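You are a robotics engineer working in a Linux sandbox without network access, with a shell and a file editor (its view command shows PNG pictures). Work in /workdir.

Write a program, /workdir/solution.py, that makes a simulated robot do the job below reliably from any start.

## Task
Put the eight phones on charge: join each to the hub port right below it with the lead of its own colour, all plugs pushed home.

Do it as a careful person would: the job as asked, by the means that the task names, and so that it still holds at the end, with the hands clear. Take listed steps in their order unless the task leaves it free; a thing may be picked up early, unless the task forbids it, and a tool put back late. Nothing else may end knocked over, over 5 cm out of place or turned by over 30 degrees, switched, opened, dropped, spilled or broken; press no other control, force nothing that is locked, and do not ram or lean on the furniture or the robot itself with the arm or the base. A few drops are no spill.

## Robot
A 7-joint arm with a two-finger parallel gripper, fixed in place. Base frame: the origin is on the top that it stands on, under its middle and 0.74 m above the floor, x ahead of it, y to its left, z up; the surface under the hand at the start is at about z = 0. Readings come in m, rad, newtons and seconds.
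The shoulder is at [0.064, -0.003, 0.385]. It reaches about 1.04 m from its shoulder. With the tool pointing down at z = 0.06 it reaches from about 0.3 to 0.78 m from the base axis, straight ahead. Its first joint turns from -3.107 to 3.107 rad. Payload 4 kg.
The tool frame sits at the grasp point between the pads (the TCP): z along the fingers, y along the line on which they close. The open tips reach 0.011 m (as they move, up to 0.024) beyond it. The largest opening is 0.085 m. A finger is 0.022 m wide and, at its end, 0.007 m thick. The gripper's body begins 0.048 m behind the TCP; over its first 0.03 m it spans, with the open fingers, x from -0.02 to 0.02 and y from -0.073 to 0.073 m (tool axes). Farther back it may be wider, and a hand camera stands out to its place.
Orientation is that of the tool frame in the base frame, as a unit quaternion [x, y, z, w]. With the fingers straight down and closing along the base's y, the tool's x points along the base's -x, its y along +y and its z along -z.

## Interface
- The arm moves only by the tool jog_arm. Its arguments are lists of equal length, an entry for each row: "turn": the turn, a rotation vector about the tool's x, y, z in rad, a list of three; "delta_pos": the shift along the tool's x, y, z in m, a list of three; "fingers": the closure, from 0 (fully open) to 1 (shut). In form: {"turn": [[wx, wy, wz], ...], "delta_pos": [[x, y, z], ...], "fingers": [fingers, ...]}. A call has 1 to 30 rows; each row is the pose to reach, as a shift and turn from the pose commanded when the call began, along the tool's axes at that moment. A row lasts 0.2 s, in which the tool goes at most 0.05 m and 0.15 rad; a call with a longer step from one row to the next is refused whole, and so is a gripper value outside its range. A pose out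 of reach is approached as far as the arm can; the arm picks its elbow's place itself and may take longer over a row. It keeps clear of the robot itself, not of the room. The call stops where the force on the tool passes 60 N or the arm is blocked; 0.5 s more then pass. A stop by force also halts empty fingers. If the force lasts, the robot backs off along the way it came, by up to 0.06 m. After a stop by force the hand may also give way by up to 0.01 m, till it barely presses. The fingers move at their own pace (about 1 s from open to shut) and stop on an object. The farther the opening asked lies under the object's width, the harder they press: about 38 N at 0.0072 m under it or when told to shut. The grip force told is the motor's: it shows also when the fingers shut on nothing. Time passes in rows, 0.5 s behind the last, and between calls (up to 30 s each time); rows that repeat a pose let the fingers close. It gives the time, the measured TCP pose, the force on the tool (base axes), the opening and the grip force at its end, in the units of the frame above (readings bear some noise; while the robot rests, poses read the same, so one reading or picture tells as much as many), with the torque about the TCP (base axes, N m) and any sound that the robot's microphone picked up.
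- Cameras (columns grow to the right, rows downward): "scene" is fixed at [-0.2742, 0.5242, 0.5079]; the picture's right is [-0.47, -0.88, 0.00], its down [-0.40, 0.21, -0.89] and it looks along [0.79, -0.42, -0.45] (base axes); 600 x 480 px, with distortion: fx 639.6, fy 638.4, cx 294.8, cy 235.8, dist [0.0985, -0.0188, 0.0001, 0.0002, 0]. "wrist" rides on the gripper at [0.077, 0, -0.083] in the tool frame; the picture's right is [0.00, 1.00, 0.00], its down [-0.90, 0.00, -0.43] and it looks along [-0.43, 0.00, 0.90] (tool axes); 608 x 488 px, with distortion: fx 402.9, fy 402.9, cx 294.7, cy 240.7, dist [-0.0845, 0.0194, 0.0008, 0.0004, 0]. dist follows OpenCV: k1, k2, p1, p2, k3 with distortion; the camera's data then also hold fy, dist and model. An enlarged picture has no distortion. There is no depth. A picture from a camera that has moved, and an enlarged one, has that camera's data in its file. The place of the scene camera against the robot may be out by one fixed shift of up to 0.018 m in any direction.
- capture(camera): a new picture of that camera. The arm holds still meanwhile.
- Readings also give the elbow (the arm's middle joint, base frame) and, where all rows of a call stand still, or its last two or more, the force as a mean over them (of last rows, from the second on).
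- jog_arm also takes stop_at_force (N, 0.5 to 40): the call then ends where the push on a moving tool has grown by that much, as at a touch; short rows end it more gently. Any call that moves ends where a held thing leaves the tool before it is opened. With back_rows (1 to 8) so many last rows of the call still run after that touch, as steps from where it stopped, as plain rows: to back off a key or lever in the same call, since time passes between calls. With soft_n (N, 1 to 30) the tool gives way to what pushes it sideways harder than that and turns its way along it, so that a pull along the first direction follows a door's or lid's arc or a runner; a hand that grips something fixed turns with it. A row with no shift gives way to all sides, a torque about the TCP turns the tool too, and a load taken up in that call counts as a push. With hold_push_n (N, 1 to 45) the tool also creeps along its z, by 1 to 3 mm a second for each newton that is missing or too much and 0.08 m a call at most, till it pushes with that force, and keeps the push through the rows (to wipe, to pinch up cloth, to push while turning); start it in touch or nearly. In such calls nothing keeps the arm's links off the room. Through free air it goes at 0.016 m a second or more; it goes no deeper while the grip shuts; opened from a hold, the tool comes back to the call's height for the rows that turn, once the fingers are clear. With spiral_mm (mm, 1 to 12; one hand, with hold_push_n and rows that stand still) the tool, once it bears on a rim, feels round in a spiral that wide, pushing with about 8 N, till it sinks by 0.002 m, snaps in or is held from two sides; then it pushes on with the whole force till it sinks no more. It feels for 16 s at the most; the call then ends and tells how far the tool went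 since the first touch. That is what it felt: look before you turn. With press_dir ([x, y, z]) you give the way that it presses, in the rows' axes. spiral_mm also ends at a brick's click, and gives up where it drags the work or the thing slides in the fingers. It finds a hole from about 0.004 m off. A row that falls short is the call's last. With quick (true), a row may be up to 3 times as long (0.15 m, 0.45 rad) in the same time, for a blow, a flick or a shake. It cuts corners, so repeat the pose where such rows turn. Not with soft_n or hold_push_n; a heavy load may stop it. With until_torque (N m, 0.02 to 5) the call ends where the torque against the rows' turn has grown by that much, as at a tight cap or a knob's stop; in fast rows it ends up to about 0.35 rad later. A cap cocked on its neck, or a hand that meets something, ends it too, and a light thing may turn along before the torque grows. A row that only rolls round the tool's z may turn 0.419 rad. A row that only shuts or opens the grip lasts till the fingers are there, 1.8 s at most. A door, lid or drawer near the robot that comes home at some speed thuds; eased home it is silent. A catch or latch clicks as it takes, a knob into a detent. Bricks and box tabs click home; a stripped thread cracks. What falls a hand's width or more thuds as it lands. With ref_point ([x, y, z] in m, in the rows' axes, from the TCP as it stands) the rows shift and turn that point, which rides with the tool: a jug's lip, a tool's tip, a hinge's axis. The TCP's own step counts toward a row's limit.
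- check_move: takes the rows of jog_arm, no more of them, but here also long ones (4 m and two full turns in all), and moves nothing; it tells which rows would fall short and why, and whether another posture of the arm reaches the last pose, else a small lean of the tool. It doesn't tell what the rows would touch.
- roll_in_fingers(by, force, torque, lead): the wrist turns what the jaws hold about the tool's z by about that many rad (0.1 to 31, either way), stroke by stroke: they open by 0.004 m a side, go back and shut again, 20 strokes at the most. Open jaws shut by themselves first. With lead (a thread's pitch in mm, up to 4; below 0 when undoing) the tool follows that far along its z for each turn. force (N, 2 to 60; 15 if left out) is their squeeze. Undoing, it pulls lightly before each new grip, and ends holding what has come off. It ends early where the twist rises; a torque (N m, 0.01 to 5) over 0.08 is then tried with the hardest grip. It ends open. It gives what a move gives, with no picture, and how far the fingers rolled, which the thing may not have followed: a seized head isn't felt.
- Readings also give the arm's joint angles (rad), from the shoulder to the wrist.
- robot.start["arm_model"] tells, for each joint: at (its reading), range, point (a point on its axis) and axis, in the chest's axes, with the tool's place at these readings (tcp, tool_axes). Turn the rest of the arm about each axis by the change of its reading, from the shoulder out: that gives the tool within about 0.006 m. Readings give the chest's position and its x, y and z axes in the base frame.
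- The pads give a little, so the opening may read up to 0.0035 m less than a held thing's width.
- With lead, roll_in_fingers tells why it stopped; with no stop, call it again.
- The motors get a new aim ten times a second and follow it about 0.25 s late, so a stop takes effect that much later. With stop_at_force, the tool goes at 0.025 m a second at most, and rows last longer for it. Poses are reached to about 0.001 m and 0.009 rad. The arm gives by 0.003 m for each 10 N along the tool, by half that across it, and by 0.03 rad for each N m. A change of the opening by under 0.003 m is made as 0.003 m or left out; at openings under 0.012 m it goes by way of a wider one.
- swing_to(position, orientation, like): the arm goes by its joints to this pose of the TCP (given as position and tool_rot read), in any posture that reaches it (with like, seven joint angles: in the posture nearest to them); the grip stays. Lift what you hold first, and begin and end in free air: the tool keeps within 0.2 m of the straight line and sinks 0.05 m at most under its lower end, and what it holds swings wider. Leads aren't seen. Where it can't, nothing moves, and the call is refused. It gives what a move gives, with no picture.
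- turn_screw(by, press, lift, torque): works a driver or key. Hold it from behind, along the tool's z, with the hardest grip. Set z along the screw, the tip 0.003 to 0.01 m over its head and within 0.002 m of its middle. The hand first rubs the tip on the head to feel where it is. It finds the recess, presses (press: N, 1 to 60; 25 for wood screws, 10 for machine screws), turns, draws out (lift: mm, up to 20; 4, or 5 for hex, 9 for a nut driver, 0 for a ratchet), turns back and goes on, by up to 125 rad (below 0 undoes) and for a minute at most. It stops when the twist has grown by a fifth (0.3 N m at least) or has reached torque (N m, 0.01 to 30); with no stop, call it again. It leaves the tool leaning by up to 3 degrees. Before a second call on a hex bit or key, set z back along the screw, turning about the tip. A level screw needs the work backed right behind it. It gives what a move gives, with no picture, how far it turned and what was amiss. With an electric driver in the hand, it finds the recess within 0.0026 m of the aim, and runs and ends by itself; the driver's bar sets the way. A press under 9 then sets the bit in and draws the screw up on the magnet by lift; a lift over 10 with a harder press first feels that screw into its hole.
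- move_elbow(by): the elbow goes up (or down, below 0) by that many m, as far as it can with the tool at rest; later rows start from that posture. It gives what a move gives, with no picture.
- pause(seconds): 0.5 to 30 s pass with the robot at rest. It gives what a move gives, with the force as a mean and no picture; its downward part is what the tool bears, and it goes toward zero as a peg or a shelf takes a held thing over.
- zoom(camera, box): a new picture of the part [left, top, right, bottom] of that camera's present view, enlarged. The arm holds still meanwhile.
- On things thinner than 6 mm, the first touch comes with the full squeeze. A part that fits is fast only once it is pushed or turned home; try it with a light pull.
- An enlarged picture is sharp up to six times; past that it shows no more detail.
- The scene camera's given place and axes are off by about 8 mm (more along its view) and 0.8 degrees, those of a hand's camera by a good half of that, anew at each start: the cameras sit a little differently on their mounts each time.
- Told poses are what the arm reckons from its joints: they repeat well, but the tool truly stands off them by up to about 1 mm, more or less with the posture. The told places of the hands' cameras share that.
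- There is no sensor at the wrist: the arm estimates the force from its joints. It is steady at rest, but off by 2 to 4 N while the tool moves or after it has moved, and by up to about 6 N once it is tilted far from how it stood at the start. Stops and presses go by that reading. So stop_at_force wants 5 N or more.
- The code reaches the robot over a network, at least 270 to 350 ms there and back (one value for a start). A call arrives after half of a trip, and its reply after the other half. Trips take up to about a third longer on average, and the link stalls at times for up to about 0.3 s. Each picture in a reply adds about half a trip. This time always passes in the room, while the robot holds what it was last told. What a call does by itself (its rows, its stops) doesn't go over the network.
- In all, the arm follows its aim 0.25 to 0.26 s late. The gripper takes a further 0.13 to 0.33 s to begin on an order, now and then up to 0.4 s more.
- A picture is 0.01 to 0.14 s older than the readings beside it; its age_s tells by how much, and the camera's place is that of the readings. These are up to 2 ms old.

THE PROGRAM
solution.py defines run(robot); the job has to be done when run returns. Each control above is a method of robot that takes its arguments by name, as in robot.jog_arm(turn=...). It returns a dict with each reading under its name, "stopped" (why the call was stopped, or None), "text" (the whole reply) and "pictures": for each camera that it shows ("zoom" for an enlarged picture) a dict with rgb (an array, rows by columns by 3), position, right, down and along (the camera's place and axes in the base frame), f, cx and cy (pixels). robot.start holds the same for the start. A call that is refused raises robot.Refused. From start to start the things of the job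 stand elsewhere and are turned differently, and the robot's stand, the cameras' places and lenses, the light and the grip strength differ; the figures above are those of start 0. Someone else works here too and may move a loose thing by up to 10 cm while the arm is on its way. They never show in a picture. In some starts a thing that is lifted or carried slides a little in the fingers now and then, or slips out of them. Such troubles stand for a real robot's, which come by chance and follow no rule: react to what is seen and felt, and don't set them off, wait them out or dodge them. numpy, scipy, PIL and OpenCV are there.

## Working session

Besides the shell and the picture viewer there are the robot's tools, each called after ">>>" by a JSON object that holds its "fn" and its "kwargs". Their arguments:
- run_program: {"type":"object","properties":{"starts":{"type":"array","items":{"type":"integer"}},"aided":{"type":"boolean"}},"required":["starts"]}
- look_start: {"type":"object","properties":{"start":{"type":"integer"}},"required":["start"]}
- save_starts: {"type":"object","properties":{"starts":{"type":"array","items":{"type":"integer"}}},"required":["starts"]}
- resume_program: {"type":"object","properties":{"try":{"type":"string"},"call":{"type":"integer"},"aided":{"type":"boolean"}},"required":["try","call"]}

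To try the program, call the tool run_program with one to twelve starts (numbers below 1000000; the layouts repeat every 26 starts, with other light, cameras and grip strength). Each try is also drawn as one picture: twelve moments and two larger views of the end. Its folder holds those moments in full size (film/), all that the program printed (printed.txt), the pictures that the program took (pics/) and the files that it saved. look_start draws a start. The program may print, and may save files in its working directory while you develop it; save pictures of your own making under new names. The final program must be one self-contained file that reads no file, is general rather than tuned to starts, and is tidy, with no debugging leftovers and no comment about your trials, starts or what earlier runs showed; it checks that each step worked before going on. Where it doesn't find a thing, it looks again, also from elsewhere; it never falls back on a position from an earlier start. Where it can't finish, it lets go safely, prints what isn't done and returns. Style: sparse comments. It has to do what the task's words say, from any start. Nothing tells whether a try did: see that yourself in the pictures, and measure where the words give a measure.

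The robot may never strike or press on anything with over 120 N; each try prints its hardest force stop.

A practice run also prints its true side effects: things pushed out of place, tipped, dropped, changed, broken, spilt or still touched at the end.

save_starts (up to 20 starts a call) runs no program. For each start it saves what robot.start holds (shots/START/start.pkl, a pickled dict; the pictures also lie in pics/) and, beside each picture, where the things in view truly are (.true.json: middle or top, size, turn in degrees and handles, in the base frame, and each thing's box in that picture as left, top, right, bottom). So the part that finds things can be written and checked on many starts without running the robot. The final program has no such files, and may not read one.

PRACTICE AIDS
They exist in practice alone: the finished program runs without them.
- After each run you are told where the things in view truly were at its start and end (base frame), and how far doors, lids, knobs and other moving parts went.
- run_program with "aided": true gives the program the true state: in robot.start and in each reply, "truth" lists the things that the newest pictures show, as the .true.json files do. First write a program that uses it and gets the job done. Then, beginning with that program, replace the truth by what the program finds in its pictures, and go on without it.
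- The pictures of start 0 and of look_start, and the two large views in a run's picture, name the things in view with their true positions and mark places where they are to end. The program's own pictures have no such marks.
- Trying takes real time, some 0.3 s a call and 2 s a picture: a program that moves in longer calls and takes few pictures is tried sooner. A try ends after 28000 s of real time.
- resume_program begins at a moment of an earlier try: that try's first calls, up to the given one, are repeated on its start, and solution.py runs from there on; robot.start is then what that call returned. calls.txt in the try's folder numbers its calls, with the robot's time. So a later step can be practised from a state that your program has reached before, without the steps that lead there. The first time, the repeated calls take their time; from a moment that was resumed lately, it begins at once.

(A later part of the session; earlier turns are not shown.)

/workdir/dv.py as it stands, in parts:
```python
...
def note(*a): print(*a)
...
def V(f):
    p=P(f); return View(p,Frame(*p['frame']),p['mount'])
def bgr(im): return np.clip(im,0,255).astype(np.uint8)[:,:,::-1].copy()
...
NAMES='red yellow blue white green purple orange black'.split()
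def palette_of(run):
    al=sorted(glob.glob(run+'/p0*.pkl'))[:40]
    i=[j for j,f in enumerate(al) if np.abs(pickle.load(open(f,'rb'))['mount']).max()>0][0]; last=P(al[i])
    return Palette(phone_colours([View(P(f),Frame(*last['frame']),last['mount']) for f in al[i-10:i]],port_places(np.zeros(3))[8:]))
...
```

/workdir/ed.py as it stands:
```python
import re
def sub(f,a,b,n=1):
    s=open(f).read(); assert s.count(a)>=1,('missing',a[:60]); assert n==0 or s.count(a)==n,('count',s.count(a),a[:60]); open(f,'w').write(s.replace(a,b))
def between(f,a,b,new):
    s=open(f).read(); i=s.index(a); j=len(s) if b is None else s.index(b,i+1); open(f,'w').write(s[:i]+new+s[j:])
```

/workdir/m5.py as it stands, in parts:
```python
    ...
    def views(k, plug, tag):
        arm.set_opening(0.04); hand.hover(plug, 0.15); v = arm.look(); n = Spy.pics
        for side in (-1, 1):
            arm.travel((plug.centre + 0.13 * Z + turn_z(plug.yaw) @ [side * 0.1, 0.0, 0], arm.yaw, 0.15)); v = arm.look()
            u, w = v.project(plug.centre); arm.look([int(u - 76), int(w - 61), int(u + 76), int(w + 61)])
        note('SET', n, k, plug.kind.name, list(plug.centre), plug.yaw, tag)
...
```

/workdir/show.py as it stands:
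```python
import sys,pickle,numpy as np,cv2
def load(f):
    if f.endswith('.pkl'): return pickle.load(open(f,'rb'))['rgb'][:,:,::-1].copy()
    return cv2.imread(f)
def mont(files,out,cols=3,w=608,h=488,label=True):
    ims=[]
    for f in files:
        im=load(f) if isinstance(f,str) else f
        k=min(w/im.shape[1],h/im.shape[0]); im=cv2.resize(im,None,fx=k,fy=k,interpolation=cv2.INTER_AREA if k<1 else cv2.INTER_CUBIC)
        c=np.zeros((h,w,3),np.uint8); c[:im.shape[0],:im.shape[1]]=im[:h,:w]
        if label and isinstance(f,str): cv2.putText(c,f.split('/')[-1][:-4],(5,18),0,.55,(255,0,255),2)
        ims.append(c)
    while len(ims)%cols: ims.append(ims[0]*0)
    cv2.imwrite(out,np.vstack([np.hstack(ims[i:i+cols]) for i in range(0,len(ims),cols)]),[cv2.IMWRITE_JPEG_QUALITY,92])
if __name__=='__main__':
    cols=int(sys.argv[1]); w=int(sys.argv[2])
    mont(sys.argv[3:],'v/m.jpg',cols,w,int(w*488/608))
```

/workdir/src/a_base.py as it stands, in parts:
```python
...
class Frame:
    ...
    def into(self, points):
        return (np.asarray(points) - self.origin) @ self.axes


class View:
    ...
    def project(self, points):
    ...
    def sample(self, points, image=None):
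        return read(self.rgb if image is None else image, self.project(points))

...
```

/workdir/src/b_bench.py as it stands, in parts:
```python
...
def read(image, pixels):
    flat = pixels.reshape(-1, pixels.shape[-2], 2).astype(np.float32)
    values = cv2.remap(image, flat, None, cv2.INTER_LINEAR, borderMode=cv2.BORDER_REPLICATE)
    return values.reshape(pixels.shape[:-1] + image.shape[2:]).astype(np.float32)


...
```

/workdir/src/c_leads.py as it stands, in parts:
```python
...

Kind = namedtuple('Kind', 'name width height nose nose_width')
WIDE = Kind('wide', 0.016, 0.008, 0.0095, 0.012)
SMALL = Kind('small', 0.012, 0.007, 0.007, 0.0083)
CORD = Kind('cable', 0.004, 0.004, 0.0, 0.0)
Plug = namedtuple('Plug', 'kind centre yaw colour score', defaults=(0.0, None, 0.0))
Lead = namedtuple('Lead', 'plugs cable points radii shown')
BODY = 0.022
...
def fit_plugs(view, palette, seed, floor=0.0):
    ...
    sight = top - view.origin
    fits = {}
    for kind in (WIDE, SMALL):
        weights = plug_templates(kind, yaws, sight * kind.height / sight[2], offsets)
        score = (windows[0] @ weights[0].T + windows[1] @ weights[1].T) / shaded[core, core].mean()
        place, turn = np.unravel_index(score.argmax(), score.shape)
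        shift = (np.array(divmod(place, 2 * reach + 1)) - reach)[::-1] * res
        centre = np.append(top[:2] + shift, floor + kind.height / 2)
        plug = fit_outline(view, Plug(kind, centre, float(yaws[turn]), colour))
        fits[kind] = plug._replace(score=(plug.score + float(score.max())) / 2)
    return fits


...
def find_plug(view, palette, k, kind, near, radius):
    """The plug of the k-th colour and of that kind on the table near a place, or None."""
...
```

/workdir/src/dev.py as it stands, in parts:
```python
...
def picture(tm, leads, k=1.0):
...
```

View /workdir/v/m.jpg

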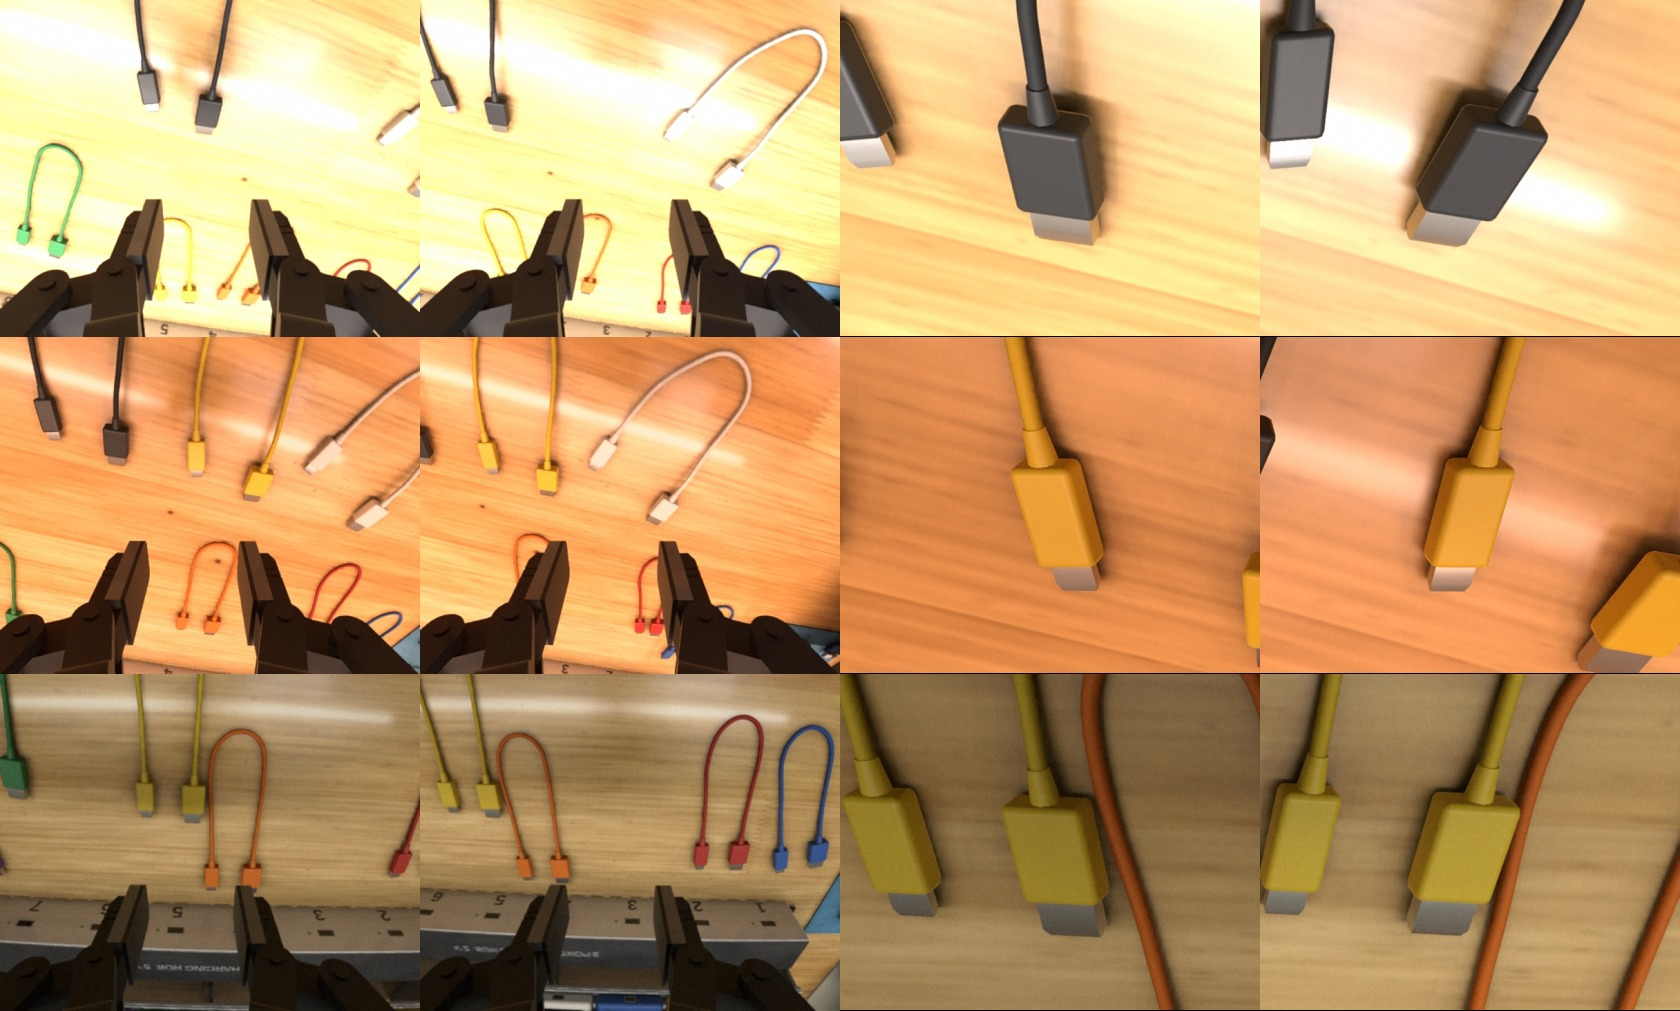

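```bash
cd /workdir
python3 - <<'E'
from ed import *
f='src/c_leads.py'
sub(f,"'name width height nose nose_width')","'name width height nose nose_width nose_height')")
sub(f,"0.0095, 0.012)","0.0095, 0.012, 0.0045)"); sub(f,"0.007, 0.0083)","0.007, 0.0083, 0.0025)"); sub(f,"0.004, 0.0, 0.0)","0.004, 0.0, 0.0, 0.0)")
sub(f,"'kind centre yaw colour score', defaults=(0.0, None, 0.0))","'kind centre yaw pitch colour score', defaults=(0.0, 0.0, None, 0.0))")
sub(f,"float(yaws[turn]), colour)","float(yaws[turn]), colour=colour)")
open(f,'a').write('''

def plug_axes(plug):
    return Rotation.from_euler('ZX', [plug.yaw, -plug.pitch]).as_matrix()


def silhouette(kind, eye):
    """Points on a plug's silhouette, and their outward directions across the line of sight."""
    edges = [([0, -BODY / 2 - back, 0], Y, side * X, 0.003 - 0.09 * back)
             for side in (-1, 1) for back in (0.005, 0.0065, 0.008)]
    for middle, size, radius in (
            (np.zeros(3), [kind.width, BODY, kind.height], 0.001),
            ((BODY + kind.nose) / 2 * Y, [kind.nose_width, kind.nose, kind.nose_height], 0.0)):
        half = np.array(size) / 2
        for signs in np.ndindex(3, 3, 3):
            signs = np.array(signs) - 1
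            if np.abs(signs).sum() == 2 and (signs * (eye - middle) > half).sum() == 1:
                along = 1.0 - np.abs(signs)
                reach = half @ along - 0.001
                edges += [(middle + signs * (half - radius) + t * along, along, signs, radius)
                          for t in np.linspace(-reach, reach, int(reach / 0.0009) + 1)]
    points, along, side, radius = map(np.array, zip(*edges))
    outward = np.cross(along, eye - points)
    outward *= np.sign((outward * side).sum(1))[:, None] / np.linalg.norm(outward, axis=1)[:, None]
    behind_boot = (np.abs(points[:, 1] + BODY / 2) < 0.002) & (np.abs(points[:, 0]) < 0.004)
    behind_body = np.abs(points[:, 1] - BODY / 2 - 0.0012) < 0.0015
    shown = ~(behind_boot | behind_body)
    return (points + radius[:, None] * outward)[shown], outward[shown]


def fit_pose(views, plug, spread):
    """Fit a plug's place and attitude to its silhouette in several views.

    The spread is the doubt in its place and in its turns, both along the plug's own axes.
    """
    random = np.random.default_rng(0)
    centre, axes, spread = plug.centre, plug_axes(plug), np.array(spread)
    steps = np.linspace(-0.01, 0.01, 201)
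    for shrink, blur in ((1, 6), (0.6, 5), (0.4, 4), (0.25, 3), (0.12, 2), (0.06, 1.5), (0.03, 1.5)):
        profiles, levers = [], []
        for view in views:
            points, outward = silhouette(plug.kind, (view.origin - centre) @ axes)
            lines = view.sample(centre + (points[:, None] + steps[:, None] * outward[:, None]) @ axes.T)
            slope = np.linalg.norm(ndimage.gaussian_filter1d(np.sqrt(lines), 1.8, axis=1, order=1), axis=2)
            slope = slope / (slope + 0.06 + 0.3 * ndimage.maximum_filter1d(slope, 31, axis=1))
            profiles.append(ndimage.gaussian_filter1d(slope, blur, axis=1))
            levers.append(np.hstack([outward, np.cross(points, outward)]))
        profiles, levers = np.vstack(profiles), np.vstack(levers)
        move, width = np.zeros(6), spread * shrink
        for _ in range(3):
            moves = move + width * random.standard_normal((3000, 6))
            shifts = (moves @ levers.T - steps[0]) / 0.0001
            score = read(profiles, np.stack(np.broadcast_arrays(shifts, np.arange(len(levers))), -1)).mean(1)
            best = moves[np.argsort(score)[-40:]]
            move, width = best.mean(0), best.std(0)
        centre, axes = centre + axes @ move[:3], axes @ Rotation.from_rotvec(move[3:]).as_matrix()
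    yaw, lift, roll = Rotation.from_matrix(axes).as_euler('ZXY')
    note(DBG.update(axes=axes, roll=roll))
    return plug._replace(centre=centre, yaw=float(yaw), pitch=-float(lift), score=float(score.max()))
''')
E
cat > t9.py <<'E'
from dv import *
import dv,re
dv.note=lambda *a:0; DBG=dv.DBG={}
ims=[]; E=[]
for s in (24,4,106):
    D='runs/028_start%d/'%s; pal=palette_of(D)
    for l in open(D+'log.txt'):
        if ' SET ' not in l: continue
        w=l.split(); n,k,kind=int(w[2]),int(w[3]),{'wide':WIDE,'small':SMALL}[w[4]]
        c=np.array([float(x) for x in re.findall(r'\((-?[\d.e-]+)\)',l)][:3])
        v0=V(D+'p%03d.pkl'%n); vs=[V(D+'p%03d.pkl'%(n+j)) for j in (2,4)]
        p=find_plug(v0,pal,k,kind,c,0.02)
        if p is None: print(s,n,'not found'); continue
        t0=time.time(); q=fit_pose(vs,p._replace(centre=p.centre+0.001*Z,pitch=0.08),[.0015,.003,.002,.15,.15,.08]); t0=time.time()-t0
        ts=[t for v in vs+[v0] for t in v.picture['truth'] if t['name']=='%s %s plug'%(kind.name,NAMES[k])]
        fr=Frame(*v0.picture['frame']); txt=''
        if ts:
            t=ts[0]; e=(q.centre+(0.001*plug_axes(q)[:,1] if kind is WIDE else 0)-fr.into(t['centre']))*1000
            e=np.r_[e,np.degrees(q.yaw)-t['yaw'],np.degrees(q.pitch)-(90-t['tilt'])]; E.append(e); txt=str(np.round(e,1))
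        print(s,n,NAMES[k],kind.name,'%.2f %.2f'%(p.score,q.score),'z%.1f pitch %.1f roll %.0f'%(q.centre[2]*1000,np.degrees(q.pitch),np.degrees(DBG['roll'])),txt)
        for v in vs:
            im=bgr(v.rgb); pts,_=silhouette(kind,(v.origin-q.centre)@DBG['axes'])
            for u in v.project(q.centre+pts@DBG['axes'].T): cv2.circle(im,tuple(np.round(u*8).astype(int)),14,(255,0,255),-1,cv2.LINE_AA,3)
            u=np.clip(v.project(q.centre).astype(int),150,[450,336]); ims.append(im[u[1]-150:u[1]+150,u[0]-120:u[0]+120])
E=np.array(E); print(E.mean(0),E.std(0),t0)
mont(ims[::3][:21],'v/m.jpg',7,240,300)
E
python3 t9.py
```

```text
24 18 white wide 0.82 0.48 z4.6 pitch 1.1 roll 6 [ 0.  -0.4  0.7  0.1  1.1]
24 27 black wide 0.83 0.47 z3.7 pitch 1.0 roll -2 
24 34 black wide 0.83 0.48 z4.6 pitch 8.9 roll -7 
24 41 black wide 0.80 0.43 z4.2 pitch 14.8 roll 4 
24 46 yellow wide 0.79 0.52 z3.6 pitch 1.9 roll 0 [-0.   0.3 -0.3  1.9  1.9]
24 53 yellow wide 0.76 0.51 z5.2 pitch 10.3 roll -1 [-0.1  0.9  0.1  0.7  3.3]
24 60 yellow small 0.74 0.55 z3.0 pitch -1.4 roll 1 [ 0.1  1.  -0.9  0.2 -1.4]
24 65 yellow wide 0.74 0.44 z5.0 pitch 14.8 roll -1 [-0.6  5.8 -1.2  0.7  2.8]
24 70 red wide 0.81 0.52 z3.1 pitch -2.1 roll -1 [-0.3  0.5 -0.8 -0.4 -2.1]
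24 77 red wide 0.76 0.52 z5.4 pitch 13.8 roll 1 [ 0.1  1.  -0.8  0.7  4.8]
24 84 red small 0.74 0.55 z3.1 pitch 1.2 roll -0 [ 0.3  1.3 -0.8  0.6  1.2]
24 89 red wide 0.72 0.43 z5.2 pitch 14.1 roll 3 [ 0.1  7.7 -1.   0.7  0.1]
4 18 white wide 0.84 0.46 z4.2 pitch 0.2 roll 3 [-0.4  4.7  0.1  0.3  0.2]
4 27 black wide 0.83 0.50 z3.9 pitch -2.7 roll -1 
4 34 black wide 0.82 0.51 z5.2 pitch 12.8 roll -4 
4 41 black small 0.81 0.51 z3.1 pitch -3.1 roll 1 
4 46 black wide 0.78 0.39 z0.7 pitch -19.0 roll -21 
4 51 yellow wide 0.82 0.54 z3.4 pitch 5.2 roll 3 [-0.2  1.3 -0.9  2.1  5.2]
4 58 yellow wide 0.73 0.50 z5.6 pitch 7.8 roll -3 [-0.3  0.8 -0.7 -0.2 -0.2]
4 65 yellow small 0.82 0.53 z3.2 pitch -1.5 roll 2 [-0.4  0.3 -0.9 -0.4 -1.5]
4 70 yellow wide 0.75 0.50 z2.9 pitch 16.7 roll -4 [ 1.1  2.3 -3.5 -1.8  3.7]
106 18 white wide 0.82 0.51 z3.6 pitch 5.2 roll 2 [-0.5  0.3 -0.6  1.5  5.2]
106 27 black wide 0.80 0.48 z3.4 pitch 0.1 roll 1 
106 34 black wide 0.80 0.42 z3.9 pitch 5.2 roll 2 
106 41 black small 0.56 0.49 z5.2 pitch 5.0 roll 11 
106 46 black wide 0.77 0.44 z4.4 pitch 11.5 roll -3 
106 51 yellow wide 0.76 0.52 z3.7 pitch 1.4 roll 5 [-0.7 -0.2 -0.4  0.2  1.4]
106 58 yellow wide 0.73 0.54 z4.8 pitch 12.6 roll -3 [ 0.3  0.6 -0.5 -2.   5.6]
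106 65 yellow small 0.76 0.54 z2.6 pitch -1.8 roll -1 [-1.4  0.5 -1.4 -0.3 -1.8]
106 70 yellow wide 0.71 0.47 z2.7 pitch 10.7 roll -2 [ 0.4  2.8 -3.5  0.9 -2.3]
106 75 red wide 0.80 0.47 z3.5 pitch -0.5 roll 5 [-1.3  5.4 -0.5  0.  -0.5]
106 82 red wide 0.73 0.45 z4.3 pitch 8.7 roll 4 [ 0.8  7.2 -1.9  1.  -1.3]
106 89 red small 0.76 0.54 z2.5 pitch -1.9 roll 0 [-0.5  1.3 -1.5 -0.1 -1.9]
106 94 red wide 0.71 0.46 z4.6 pitch 13.0 roll 1 [-1.   7.1 -2.7  0.6 -2. ]
[-0.2014  2.2771 -1.0361  0.3178  0.9305] [0.5875 2.5547 1.0241 0.9431 2.6107] 0.10288333892822266
```

View /workdir/v/m.jpg

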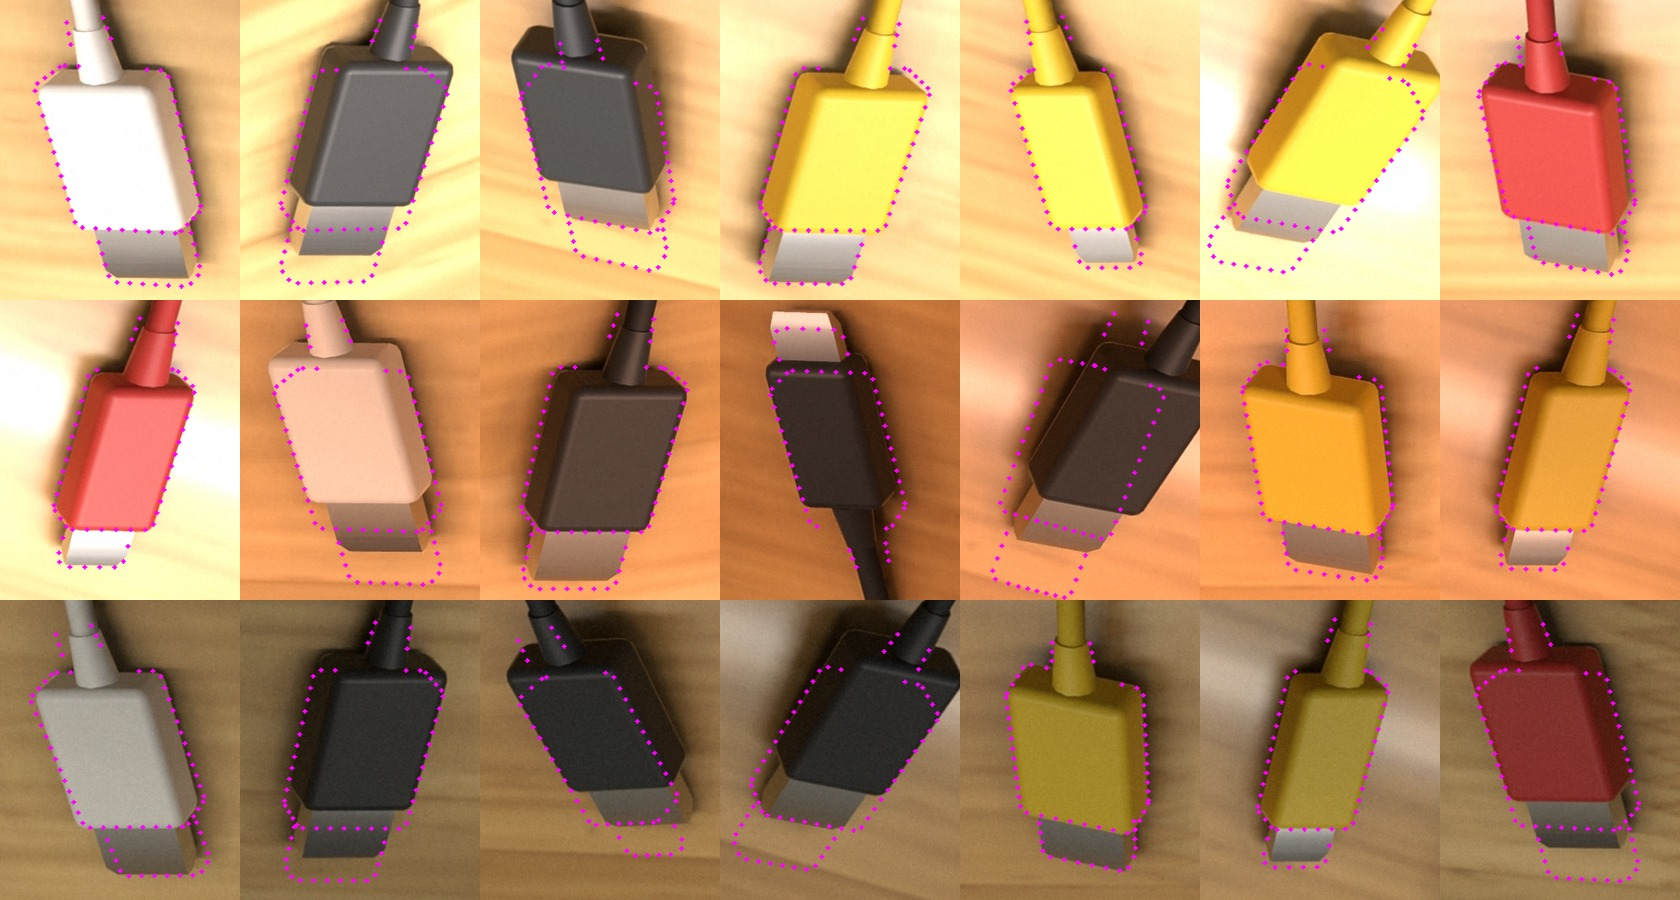

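```bash
cd /workdir && cat src/a_base.py && cat src/b_bench.py
```

```text
"""Join eight phones to the hub ports below them, each with the lead of its colour.

The bench frame has its origin on the table under the first hub port: x runs along the
hub, y into the ports, z up. The hand works with its camera behind the plug.
"""
from collections import namedtuple

import cv2
import numpy as np
from scipy import ndimage
from scipy.optimize import least_squares, linear_sum_assignment
from scipy.spatial.transform import Rotation

X, Y, Z = np.eye(3)

PORTS = 8
PITCH = 0.066
HUB_PORT = np.array([0.0, 0.0, 0.032])
PHONE_PORT = np.array([0.0, 0.054, 0.0788])
HUB_OPENING = (0.0133, 0.0057)
PHONE_OPENING = (0.0096, 0.0037)

OPENING = 0.0853
TIP_SHUT = 0.0238
TIP_OPEN = 0.011
FINGER_HALF = 0.011
FINGER_THICK = 0.0073
SHOULDER = np.array([0.06, 0.0, 0.385])
WRIST_TO_TCP = 0.3095
WRIST_REACH = (0.265, 0.726)


class Trouble(Exception):
    """The job cannot go on."""


class Setback(Exception):
    """A step has failed, and may be tried again."""


def turn_z(angle):
    return Rotation.from_rotvec(angle * Z).as_matrix()


def wrap(angle):
    return (angle + np.pi) % (2 * np.pi) - np.pi


def tool_axes(yaw=0.0, tilt=0.0):
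    """The tool behind a plug that points along y turned by yaw, leaning back by tilt."""
    z = np.array([0.0, np.sin(tilt), -np.cos(tilt)])
    x = np.array([0.0, -np.cos(tilt), -np.sin(tilt)])
    return turn_z(yaw) @ np.column_stack([x, np.cross(z, x), z])


class Frame:
    def __init__(self, origin=(0.0, 0.0, 0.0), yaw=0.0):
        self.origin, self.yaw = np.array(origin, float), float(yaw)
        self.axes = turn_z(yaw)

    def out(self, points):
        return np.asarray(points) @ self.axes.T + self.origin

    def into(self, points):
        return (np.asarray(points) - self.origin) @ self.axes


class View:
    """A wrist picture, with its camera placed in a given frame and its mount corrected."""

    def __init__(self, picture, frame, mount_error):
        self.picture = picture
        self.rgb = picture['rgb']
        told = np.column_stack([picture[k] for k in ('right', 'down', 'along')])
        self.origin = frame.into(picture['position'] + told @ mount_error[:3])
        self.axes = frame.axes.T @ told @ Rotation.from_rotvec(mount_error[3:]).as_matrix()
        self.focal = np.array([picture['f'], picture.get('fy', picture['f'])])
        self.centre = np.array([picture['cx'], picture['cy']])
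        self.dist = np.array(picture.get('dist', np.zeros(5)), float)

    def project(self, points):
        p = (np.asarray(points) - self.origin) @ self.axes
        depth = np.maximum(p[..., 2], 1e-3)
        x, y = np.clip(p[..., 0] / depth, -1.3, 1.3), np.clip(p[..., 1] / depth, -1.3, 1.3)
        k1, k2, p1, p2, k3 = self.dist
        r = x * x + y * y
        gain = 1 + r * (k1 + r * (k2 + r * k3))
        xy = np.stack([x * gain + 2 * p1 * x * y + p2 * (r + 2 * x * x),
                       y * gain + p1 * (r + 2 * y * y) + 2 * p2 * x * y], -1)
        return xy * self.focal + self.centre

    def sample(self, points, image=None):
        return read(self.rgb if image is None else image, self.project(points))

    def clear(self, points):
        """Which points fall in the picture and clear of the open fingers."""
        at = self.project(points)
        height, width = self.rgb.shape[:2]
        inside = (at > 3).all(-1) & (at[..., 0] < width - 4) & (at[..., 1] < height - 4)
        across, down = np.moveaxis((at - self.centre) / self.focal, -1, 0)
        tip_row, left, right = self.picture['fingers']
        return inside & ((down < tip_row) | ((across > left) & (across < right)))


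def grid(origin, along_columns, along_rows, columns, rows):
    return (np.asarray(origin) + np.arange(columns)[None, :, None] * along_columns
            + np.arange(rows)[:, None, None] * along_rows)


class Arm:
    """Moves in the working frame, and keeps track of the commanded pose."""

    def __init__(self, robot):
        self.robot = robot
        self.reading = robot.start
        self.frame = Frame()
        self.mount_error = np.zeros(6)
        self.calibrated = False
        self.closure = 0.0
        self.yaw = 0.0
        self.resync()

    @property
    def position(self):
        return self.frame.into(self.reading['position'])

    @property
    def axes(self):
        return self.frame.axes.T @ Rotation.from_quat(self.reading['tool_rot']).as_matrix()

    @property
    def tilt(self):
        return float(np.arcsin(self.axes[:, 2] @ turn_z(self.yaw) @ Y))

    @property
    def force(self):
        return np.array(self.reading['force']) @ self.frame.axes

    @property
    def width(self):
        return self.reading['gripper_width']

    def use_frame(self, frame):
        self.yaw += self.frame.yaw - frame.yaw
        self.frame = frame
        self.resync()

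    def resync(self):
        self.aim, self.aim_axes, self.doubt = self.position, self.axes, 1.0

    def stretch(self, position, axes):
        """How far the wrist would be outside its range of reach; at most 0 within it."""
        wrist = self.frame.out(np.asarray(position) - axes[:, 2] * WRIST_TO_TCP)
        distance = np.linalg.norm(wrist - SHOULDER)
        return max(WRIST_REACH[0] - distance, distance - WRIST_REACH[1])

    def leaning(self, position, axes):
        """The axes, leant toward or from the shoulder as far as the reach demands."""
        outward = (position - self.frame.into(SHOULDER)) * [1, 1, 0]
        pivot = np.cross(outward, Z) / np.linalg.norm(outward) * np.sign(np.linalg.norm(outward) - 0.5)
        for angle in np.arange(0, 0.8, 0.01):
            leant = Rotation.from_rotvec(angle * pivot).as_matrix() @ axes
            if self.stretch(position, leant) < -0.002:
                break
        return leant

    def wound(self, yaw, position):
        """The yaw, counted the way round that the last joint can turn."""
        outward = position - self.frame.into(SHOULDER)
        least = np.arctan2(outward[1], outward[0]) - np.pi / 2 - 0.4
        return least + (yaw - least) % (2 * np.pi)

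    def travel(self, *poses, step=0.04, **options):
        """Go through (position, yaw, tilt) poses, where a stop is a setback."""
        path, last = [], np.r_[self.aim, self.yaw, self.tilt]
        for position, yaw, tilt in poses:
            goal = np.r_[position, yaw, tilt]
            count = max(np.linalg.norm((goal - last)[:3]) / step, np.linalg.norm((goal - last)[3:]) / 0.11)
            path += [(state[:3], self.leaning(state[:3], tool_axes(*state[3:])))
                     for state in np.linspace(last, goal, int(count) + 2)[1:]]
            last = goal
        if not self.follow(path, **options):
            raise Setback(self.reading['stopped'])

    def follow(self, poses, step=0.04, turn_step=0.12, hold=0, **options):
        """Go through (position, axes) poses along straight lines; False if it was stopped."""
        rows = []
        position, axes = self.aim, self.aim_axes
        for goal, goal_axes in poses:
            shift = np.asarray(goal, float) - position
            turn = Rotation.from_matrix(goal_axes @ axes.T).as_rotvec()
            count = int(max(1, np.ceil(np.linalg.norm(shift) / step),
                            np.ceil(np.linalg.norm(turn) / turn_step)))
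            rows += [(position + shift * t, Rotation.from_rotvec(turn * t).as_matrix() @ axes)
                     for t in np.arange(1, count + 1) / count]
            position, axes = rows[-1]
        rows += rows[-1:] * hold
        while rows:
            count = 1
            while count < min(len(rows), 30) and np.trace(rows[count][1] @ self.aim_axes.T) > -0.5:
                count += 1
            if not self.jog(rows[:count], **options):
                return False
            rows = rows[count:]
        return True

    def jog(self, rows, loaded=False, **options):
        start, start_axes = self.aim, self.aim_axes
        self.reading = self.robot.jog_arm(
            turn=[Rotation.from_matrix(start_axes.T @ axes).as_rotvec().tolist() for _, axes in rows],
            delta_pos=[((position - start) @ start_axes).tolist() for position, _ in rows],
            fingers=[self.closure] * len(rows), **options)
        self.aim, self.aim_axes = rows[-1]
        self.yaw += wrap(np.arctan2(-self.axes[1, 1], -self.axes[0, 1]) - self.yaw)
        if self.reading['stopped']:
            self.resync()
            return False
        if not loaded:
            self.doubt += 0.02 + (np.linalg.norm(self.aim - start) / 0.15) ** 2
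            error = self.position - self.aim
            gain = 1.0 if np.linalg.norm(error) > 0.003 else self.doubt / (self.doubt + 1)
            self.doubt = max(self.doubt * (1 - gain), 0.1)
            self.aim = self.aim + gain * error
            lean = Rotation.from_matrix(self.axes @ self.aim_axes.T).as_rotvec()
            gain = 1.0 if np.linalg.norm(lean) > 0.03 else 0.3
            self.aim_axes = Rotation.from_rotvec(gain * lean).as_matrix() @ self.aim_axes
        return True

    def move(self, position, axes=None, **options):
        return self.follow([(position, self.aim_axes if axes is None else axes)], **options)

    def set_opening(self, width):
        self.closure = float(np.clip(1 - width / OPENING, 0, 1))

    def swing(self, position, yaw, tilt):
        """Take up the posture with the elbow high and the last joint wound to the working side."""
        goal = self.frame.out(position)
        bearing = np.arctan2(goal[1], goal[0] - SHOULDER[0])
        self.reading = self.robot.swing_to(
            position=goal.tolist(),
            orientation=Rotation.from_matrix(self.frame.axes @ tool_axes(yaw, tilt)).as_quat().tolist(),
            like=[bearing, 0.5, 0.0, 1.5, 0.0, 1.1, max(yaw + self.frame.yaw - bearing - np.pi / 2, -2.9)])
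        self.yaw = yaw
        self.resync()

    def view(self, picture):
        return View(picture, self.frame, self.mount_error)

    def look(self, box=None):
        reply = self.robot.zoom(camera='wrist', box=box) if box else self.robot.capture(camera='wrist')
        picture = dict(reply['pictures']['zoom' if box else 'wrist'])
        picture['tool'] = (self.frame.out(self.position), self.frame.axes @ self.axes)
        view = self.view(picture)
        tip = TIP_OPEN + (TIP_SHUT - TIP_OPEN) * np.sqrt(max(1 - self.width / OPENING, 0))
        margin = 0.002 if self.calibrated else 0.012
        corners = np.array([[FINGER_HALF, 0, tip + margin],
                            [-FINGER_HALF, margin - self.width / 2, tip],
                            [-FINGER_HALF, self.width / 2 - margin, tip]])
        at = (view.project(self.position + corners @ self.axes.T) - view.centre) / view.focal
        picture['fingers'] = (at[0, 1], at[1, 0], at[2, 0])
        return view


# Finding the rack, and calibrating the camera on its ports and on the fingers

def rack_pattern(points):
    """Brightness of the rack and hub from above (1 or -1; 0 where it is not known)."""
    x, y = points[..., 0], points[..., 1]
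    along = np.abs(x - PITCH * (PORTS - 1) / 2) - PITCH * PORTS / 2
    off_phone = np.abs((x + PITCH / 2) % PITCH - PITCH / 2)
    pattern = np.where((along < 0.025) & (y > -0.035) & (y < 0.21), 1.0, 0.0)
    pattern[(along < 0.004) & (y > -0.022) & (y < 0.19)] = 0
    pattern[(along < 0) & (y > -0.004) & (y < 0.04)] = -1
    pattern[(along < 0) & (y > 0.068) & (y < 0.186)] = 1
    pattern[(along < 0) & (y > 0.081) & (y < 0.175) & (off_phone < 0.025)] = -1
    return pattern


def find_rack(view):
    """Match the rack's pattern in a picture from above. Returns a score and a frame."""
    res, half = 0.005, 64
    ahead = view.axes[:, 2] * (view.origin[2] - 0.085) / -view.axes[2, 2]
    corner = np.append((view.origin + ahead)[:2] - 130 * res, 0.085)
    points = grid(corner, res * X, res * Y, 260, 260)
    value = cv2.GaussianBlur(view.rgb, (0, 0), 1.2).max(2)
    seen = view.clear(points).astype(np.float32)
    image = np.sqrt(view.sample(points, value)) * seen
    middle = np.array([PITCH * (PORTS - 1) / 2, 0.09, 0.0])
    offsets = grid([-half * res, -half * res, 0], res * X, res * Y, 2 * half + 1, 2 * half + 1)

    def total(a, b):
        return cv2.filter2D(a, -1, b, borderType=cv2.BORDER_CONSTANT)

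    def match(yaw):
        pattern = rack_pattern(offsets @ turn_z(yaw) + middle).astype(np.float32)
        known = np.abs(pattern)
        count = total(seen, known) + 1
        mean_image, mean_pattern = total(image, known) / count, total(seen, pattern) / count
        spread = (total(image ** 2, known) / count - mean_image ** 2) * (1 - mean_pattern ** 2)
        score = (total(image, pattern) / count - mean_image * mean_pattern)
        score = score / np.sqrt(np.maximum(spread, 0.5)) * np.minimum(count / known.sum() / 0.8, 1)
        row, column = np.unravel_index(score.argmax(), score.shape)
        return float(score.max()), yaw, points[row, column] * [1, 1, 0]

    best = max((match(yaw) for yaw in np.radians(np.arange(-180, 180, 4))), key=lambda m: m[0])
    score, yaw, centre = max((match(best[1] + d) for d in np.radians(np.arange(-3, 4))),
                             key=lambda m: m[0])
    return score, Frame(centre - turn_z(yaw) @ middle, yaw)


def find_port(view, centre, opening, radius):
    """The dark opening of a port near its expected centre: (pixel, score), or None."""
    res = 0.00025
    half = np.round(np.array(opening) / 2 / res).astype(int)
    rim = (6, 4) if opening == HUB_OPENING else (3, 3)
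    template = np.ones(2 * (half + rim)[::-1] + 1, np.float32)
    template[rim[1]:-rim[1], rim[0]:-rim[0]] = 0
    reach = half + rim + int(radius / res)
    points = grid(centre - res * (reach[0] * X + reach[1] * Z), res * X, res * Z, *(2 * reach + 1))
    sight = centre - view.origin
    if sight[1] < 0.35 * np.linalg.norm(sight) or not view.clear(points[::reach[1], ::reach[0]]).all():
        return None
    patch = view.sample(points).mean(2)
    score = cv2.matchTemplate(patch, cv2.GaussianBlur(template, (0, 0), 1.5), cv2.TM_CCOEFF_NORMED)
    row, column = np.unravel_index(score.argmax(), score.shape)
    if not (0 < row < score.shape[0] - 1 and 0 < column < score.shape[1] - 1):
        return None
    shift = [peak(score[row], column), peak(score[:, column], row)] - (np.array(score.shape) - 1) / 2
    return view.project(centre + res * (shift[0] * X + shift[1] * Z)), float(score.max())


def peak(values, index):
    before, at, after = values[index - 1:index + 2]
    return index + np.clip(0.5 * (before - after) / min(before - 2 * at + after, -1e-9), -0.5, 0.5)


def finger_edges():
    """Points on the open fingers' outline in the tool frame, with edge and outward directions."""
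    inner, outer, side, tip = 0.0419, 0.05, 0.0096, 0.0096
    edges = (([side, inner + 0.002, tip], Y, 0.004, Z),
             ([side, outer, tip - 0.008], Z, 0.006, Y),
             ([0.007 - side, inner, tip], X, 0.011, -Y),
             ([-side, inner, tip - 0.028], Z, 0.022, -Y))
    return np.array([np.array([start + t * along, along, outward]) * [1, mirror, 1]
                     for mirror in (-1, 1) for start, along, length, outward in edges
                     for t in np.linspace(0, length, 6)]).transpose(1, 0, 2)


def outline(view, points, along, outward):
    """Where points on edges fall in the picture, and the edges' outward unit normals there."""
    at, on, out = (view.project(points + 1e-4 * d) for d in (0, along, outward))
    normal = (on - at) @ np.array([[0.0, 1.0], [-1.0, 0.0]])
    normal *= np.sign(((out - at) * normal).sum(1))[:, None] / np.linalg.norm(normal, axis=1)[:, None]
    return at, normal


def read(image, pixels):
    flat = pixels.reshape(-1, pixels.shape[-2], 2).astype(np.float32)
    values = cv2.remap(image, flat, None, cv2.INTER_LINEAR, borderMode=cv2.BORDER_REPLICATE)
    return values.reshape(pixels.shape[:-1] + image.shape[2:]).astype(np.float32)


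def find_fingers(pictures):
    """Pixels and normals of the fingers' outline, from pictures with various backgrounds."""
    image = np.max([p['rgb'].max(2) for p in pictures], 0).astype(np.float32)
    level = np.log(cv2.GaussianBlur(image, (0, 0), 1.5) + 20)
    slopes = np.pad(np.gradient(level)[::-1], ((0, 0), (120, 120), (120, 120)))
    origin, axes = pictures[0]['tool']
    points, along, outward = finger_edges() @ axes.T

    def match(ahead):
        view = View(pictures[0], Frame(), np.array([0, 0, ahead, 0, 0, 0]))
        at, normal = outline(view, origin + points, along, outward)
        score = sum(np.clip(np.tensordot(n, slopes[:, v:v + 161, u:u + 161], 1), -0.1, 0.1)
                    for (u, v), n in zip(np.round(at).astype(int) + 40, normal))
        row, column = np.unravel_index(score.argmax(), score.shape)
        return score.max(), at + [column - 80, row - 80], normal

    _, at, normal = max(map(match, np.arange(-0.018, 0.0181, 0.001)), key=lambda m: m[0])
    steps = np.arange(-5, 5.1, 0.25)
    profile = read(image, at[:, None] + steps[:, None] * normal[:, None])
    slope = ndimage.gaussian_filter1d(profile, 3, order=1, mode='nearest')
    offset = [steps[0] + 0.25 * peak(s, 1 + s[1:-1].argmax()) for s in slope]
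    return at + np.array(offset)[:, None] * normal, normal


def port_places(frame_shift):
    row = np.arange(PORTS)[:, None] * PITCH * X
    return np.vstack([HUB_PORT + row, PHONE_PORT + row + frame_shift])


def calibrate(pictures, frame):
    """Fit the camera's mount and the bench frame. Returns both, and the phones' ports."""
    points = finger_edges()[0]
    fingers, normal = find_fingers(pictures)

    def finger_misfit(state):
        misfit = []
        for picture in pictures:
            origin, axes = picture['tool']
            at = View(picture, Frame(), state[:6]).project(origin + points @ axes.T)
            misfit.append(((at - fingers) * normal).sum(1))
        return np.mean(misfit, 0)

    def misfit(state, sightings):
        bench = Frame(state[6:9], state[9])
        places = port_places(state[10:13])
        ports = [(View(pictures[i], bench, state[:6]).project(places[list(seen)])
                  - np.array(list(seen.values()))).ravel() for i, seen in sightings.items()]
        return np.concatenate(ports + [finger_misfit(state), (state - prior) / spread])

    prior = np.r_[np.zeros(6), frame.origin, frame.yaw, np.zeros(3)]
    spread = np.array([0.02] * 3 + [0.02] * 3 + [0.05, 0.05, 0.001, 0.2] + [0.003] * 3)
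    shift = least_squares(lambda s: finger_misfit(np.r_[s, 0, 0, 0]), np.zeros(3), x_scale=0.01).x
    state = np.r_[shift, prior[3:]]
    for radius, count in ((0.014, PORTS), (0.004, 2 * PORTS), (0.002, 2 * PORTS)):
        places = port_places(state[10:13])
        sightings = {}
        for i, picture in enumerate(pictures):
            view = View(picture, Frame(state[6:9], state[9]), state[:6])
            for k in range(count):
                port = find_port(view, places[k], HUB_OPENING if k < PORTS else PHONE_OPENING, radius)
                if port and port[1] > 0.65:
                    sightings.setdefault(i, {})[k] = port[0]
        if not sightings:
            return None
        state = least_squares(misfit, state, args=(sightings,), loss='cauchy', f_scale=0.7,
                              x_scale=spread).x
    bench = Frame(state[6:9], state[9])
    places = port_places(state[10:13])
    sideways = [[] for _ in places]
    for i, seen in sightings.items():
        view = View(pictures[i], bench, state[:6])
        for k, pixel in seen.items():
            at = view.project(places[k])
            if np.linalg.norm(pixel - at) < (1.5 if k < PORTS else 4):
                step = view.project(places[k] + 0.001 * X) - at
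                sideways[k].append(0.001 * (pixel - at) @ step / (step @ step))
    note('calib', state, [len(s) for s in sideways], np.array([np.median(s or [0]) for s in sideways]) * 1000, np.abs(finger_misfit(state)).mean(), np.median(np.abs(misfit(state, sightings))))
    if not all(sideways[:PORTS]):
        return None
    places[PORTS:, 0] += [np.median(s) if len(s) > 1 else 0.0 for s in sideways[PORTS:]]
    return state[:6], bench, places[PORTS:]


def phone_colours(views, ports):
    """The colour of each phone's case beside its port."""
    colours = []
    for port in ports:
        points = port + np.outer([-20, -16, -12, -9, 9, 12, 16, 20], 0.001 * X)
        near = sorted(views, key=lambda view: np.linalg.norm(view.origin - port))
        colours.append(np.median([view.sample(points) for view in near if view.clear(points).all()][:3], (0, 1)))
    return colours


def viewing_pose(arm, position, yaw, tilt):
    """The nearest pose within reach, found by drawing the wrist toward or from the shoulder."""
    position, axes = np.array(position, float), tool_axes(yaw, tilt)
    for _ in range(40):
        if arm.stretch(position, axes) < -0.005:
            break
        away = (position - axes[:, 2] * WRIST_TO_TCP - arm.frame.into(SHOULDER)) * [1, 1, 0]
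        distance = np.linalg.norm(away)
        position += away / distance * (0.008 if distance < 0.4 else -0.008)
    return position, axes


def survey(arm):
    """Find the bench and calibrate; leaves the arm in the bench frame."""
    for bearing in (0.35, -0.45, 1.0, -1.1, 0.0):
        arm.use_frame(Frame())
        arm.set_opening(OPENING)
        arm.swing(turn_z(bearing) @ [0.48, 0.0, 0.42], bearing - 0.35, 0.0)
        score, frame = find_rack(arm.look())
        note('rack', score, frame.origin, frame.yaw)
        if score < 0.45 or frame.into(SHOULDER)[1] > 0.05:
            continue
        arm.use_frame(frame)
        arm.move(*viewing_pose(arm, [0.23, 0.02, 0.42], 0.0, -0.15))
        score, better = find_rack(arm.look())
        note('rack', score, better.origin, better.yaw)
        if score < 0.55:
            continue
        arm.use_frame(Frame(frame.out(better.origin), frame.yaw + better.yaw))
        pictures = []
        for x, y, z, yaw, tilt in ((0.04, -0.04, 0.16, 0.0, 0.3), (0.07, 0.02, 0.15, 0.0, 0.35),
                                   (0.18, -0.03, 0.14, 0.45, 0.3), (0.2, 0.02, 0.15, 0.0, 0.4),
                                   (0.3, -0.03, 0.14, -0.45, 0.3), (0.33, 0.02, 0.15, 0.0, 0.45),
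                                   (0.44, 0.01, 0.15, 0.0, 0.5), (0.42, -0.07, 0.12, 0.0, 0.45),
                                   (0.25, -0.2, 0.22, 0.0, 0.1), (0.15, -0.25, 0.25, 0.0, -0.1)):
            arm.move(*viewing_pose(arm, [x, y, z], yaw, tilt))
            pictures.append(arm.look().picture)
        result = calibrate(pictures, arm.frame)
        if result:
            arm.mount_error, bench, phone_ports = result
            arm.calibrated = True
            arm.use_frame(bench)
            return phone_ports, phone_colours([arm.view(p) for p in pictures], phone_ports)
        arm.move(arm.aim * [1, 1, 0] + 0.35 * Z)
    raise Trouble('the rack and its hub were not found')
```

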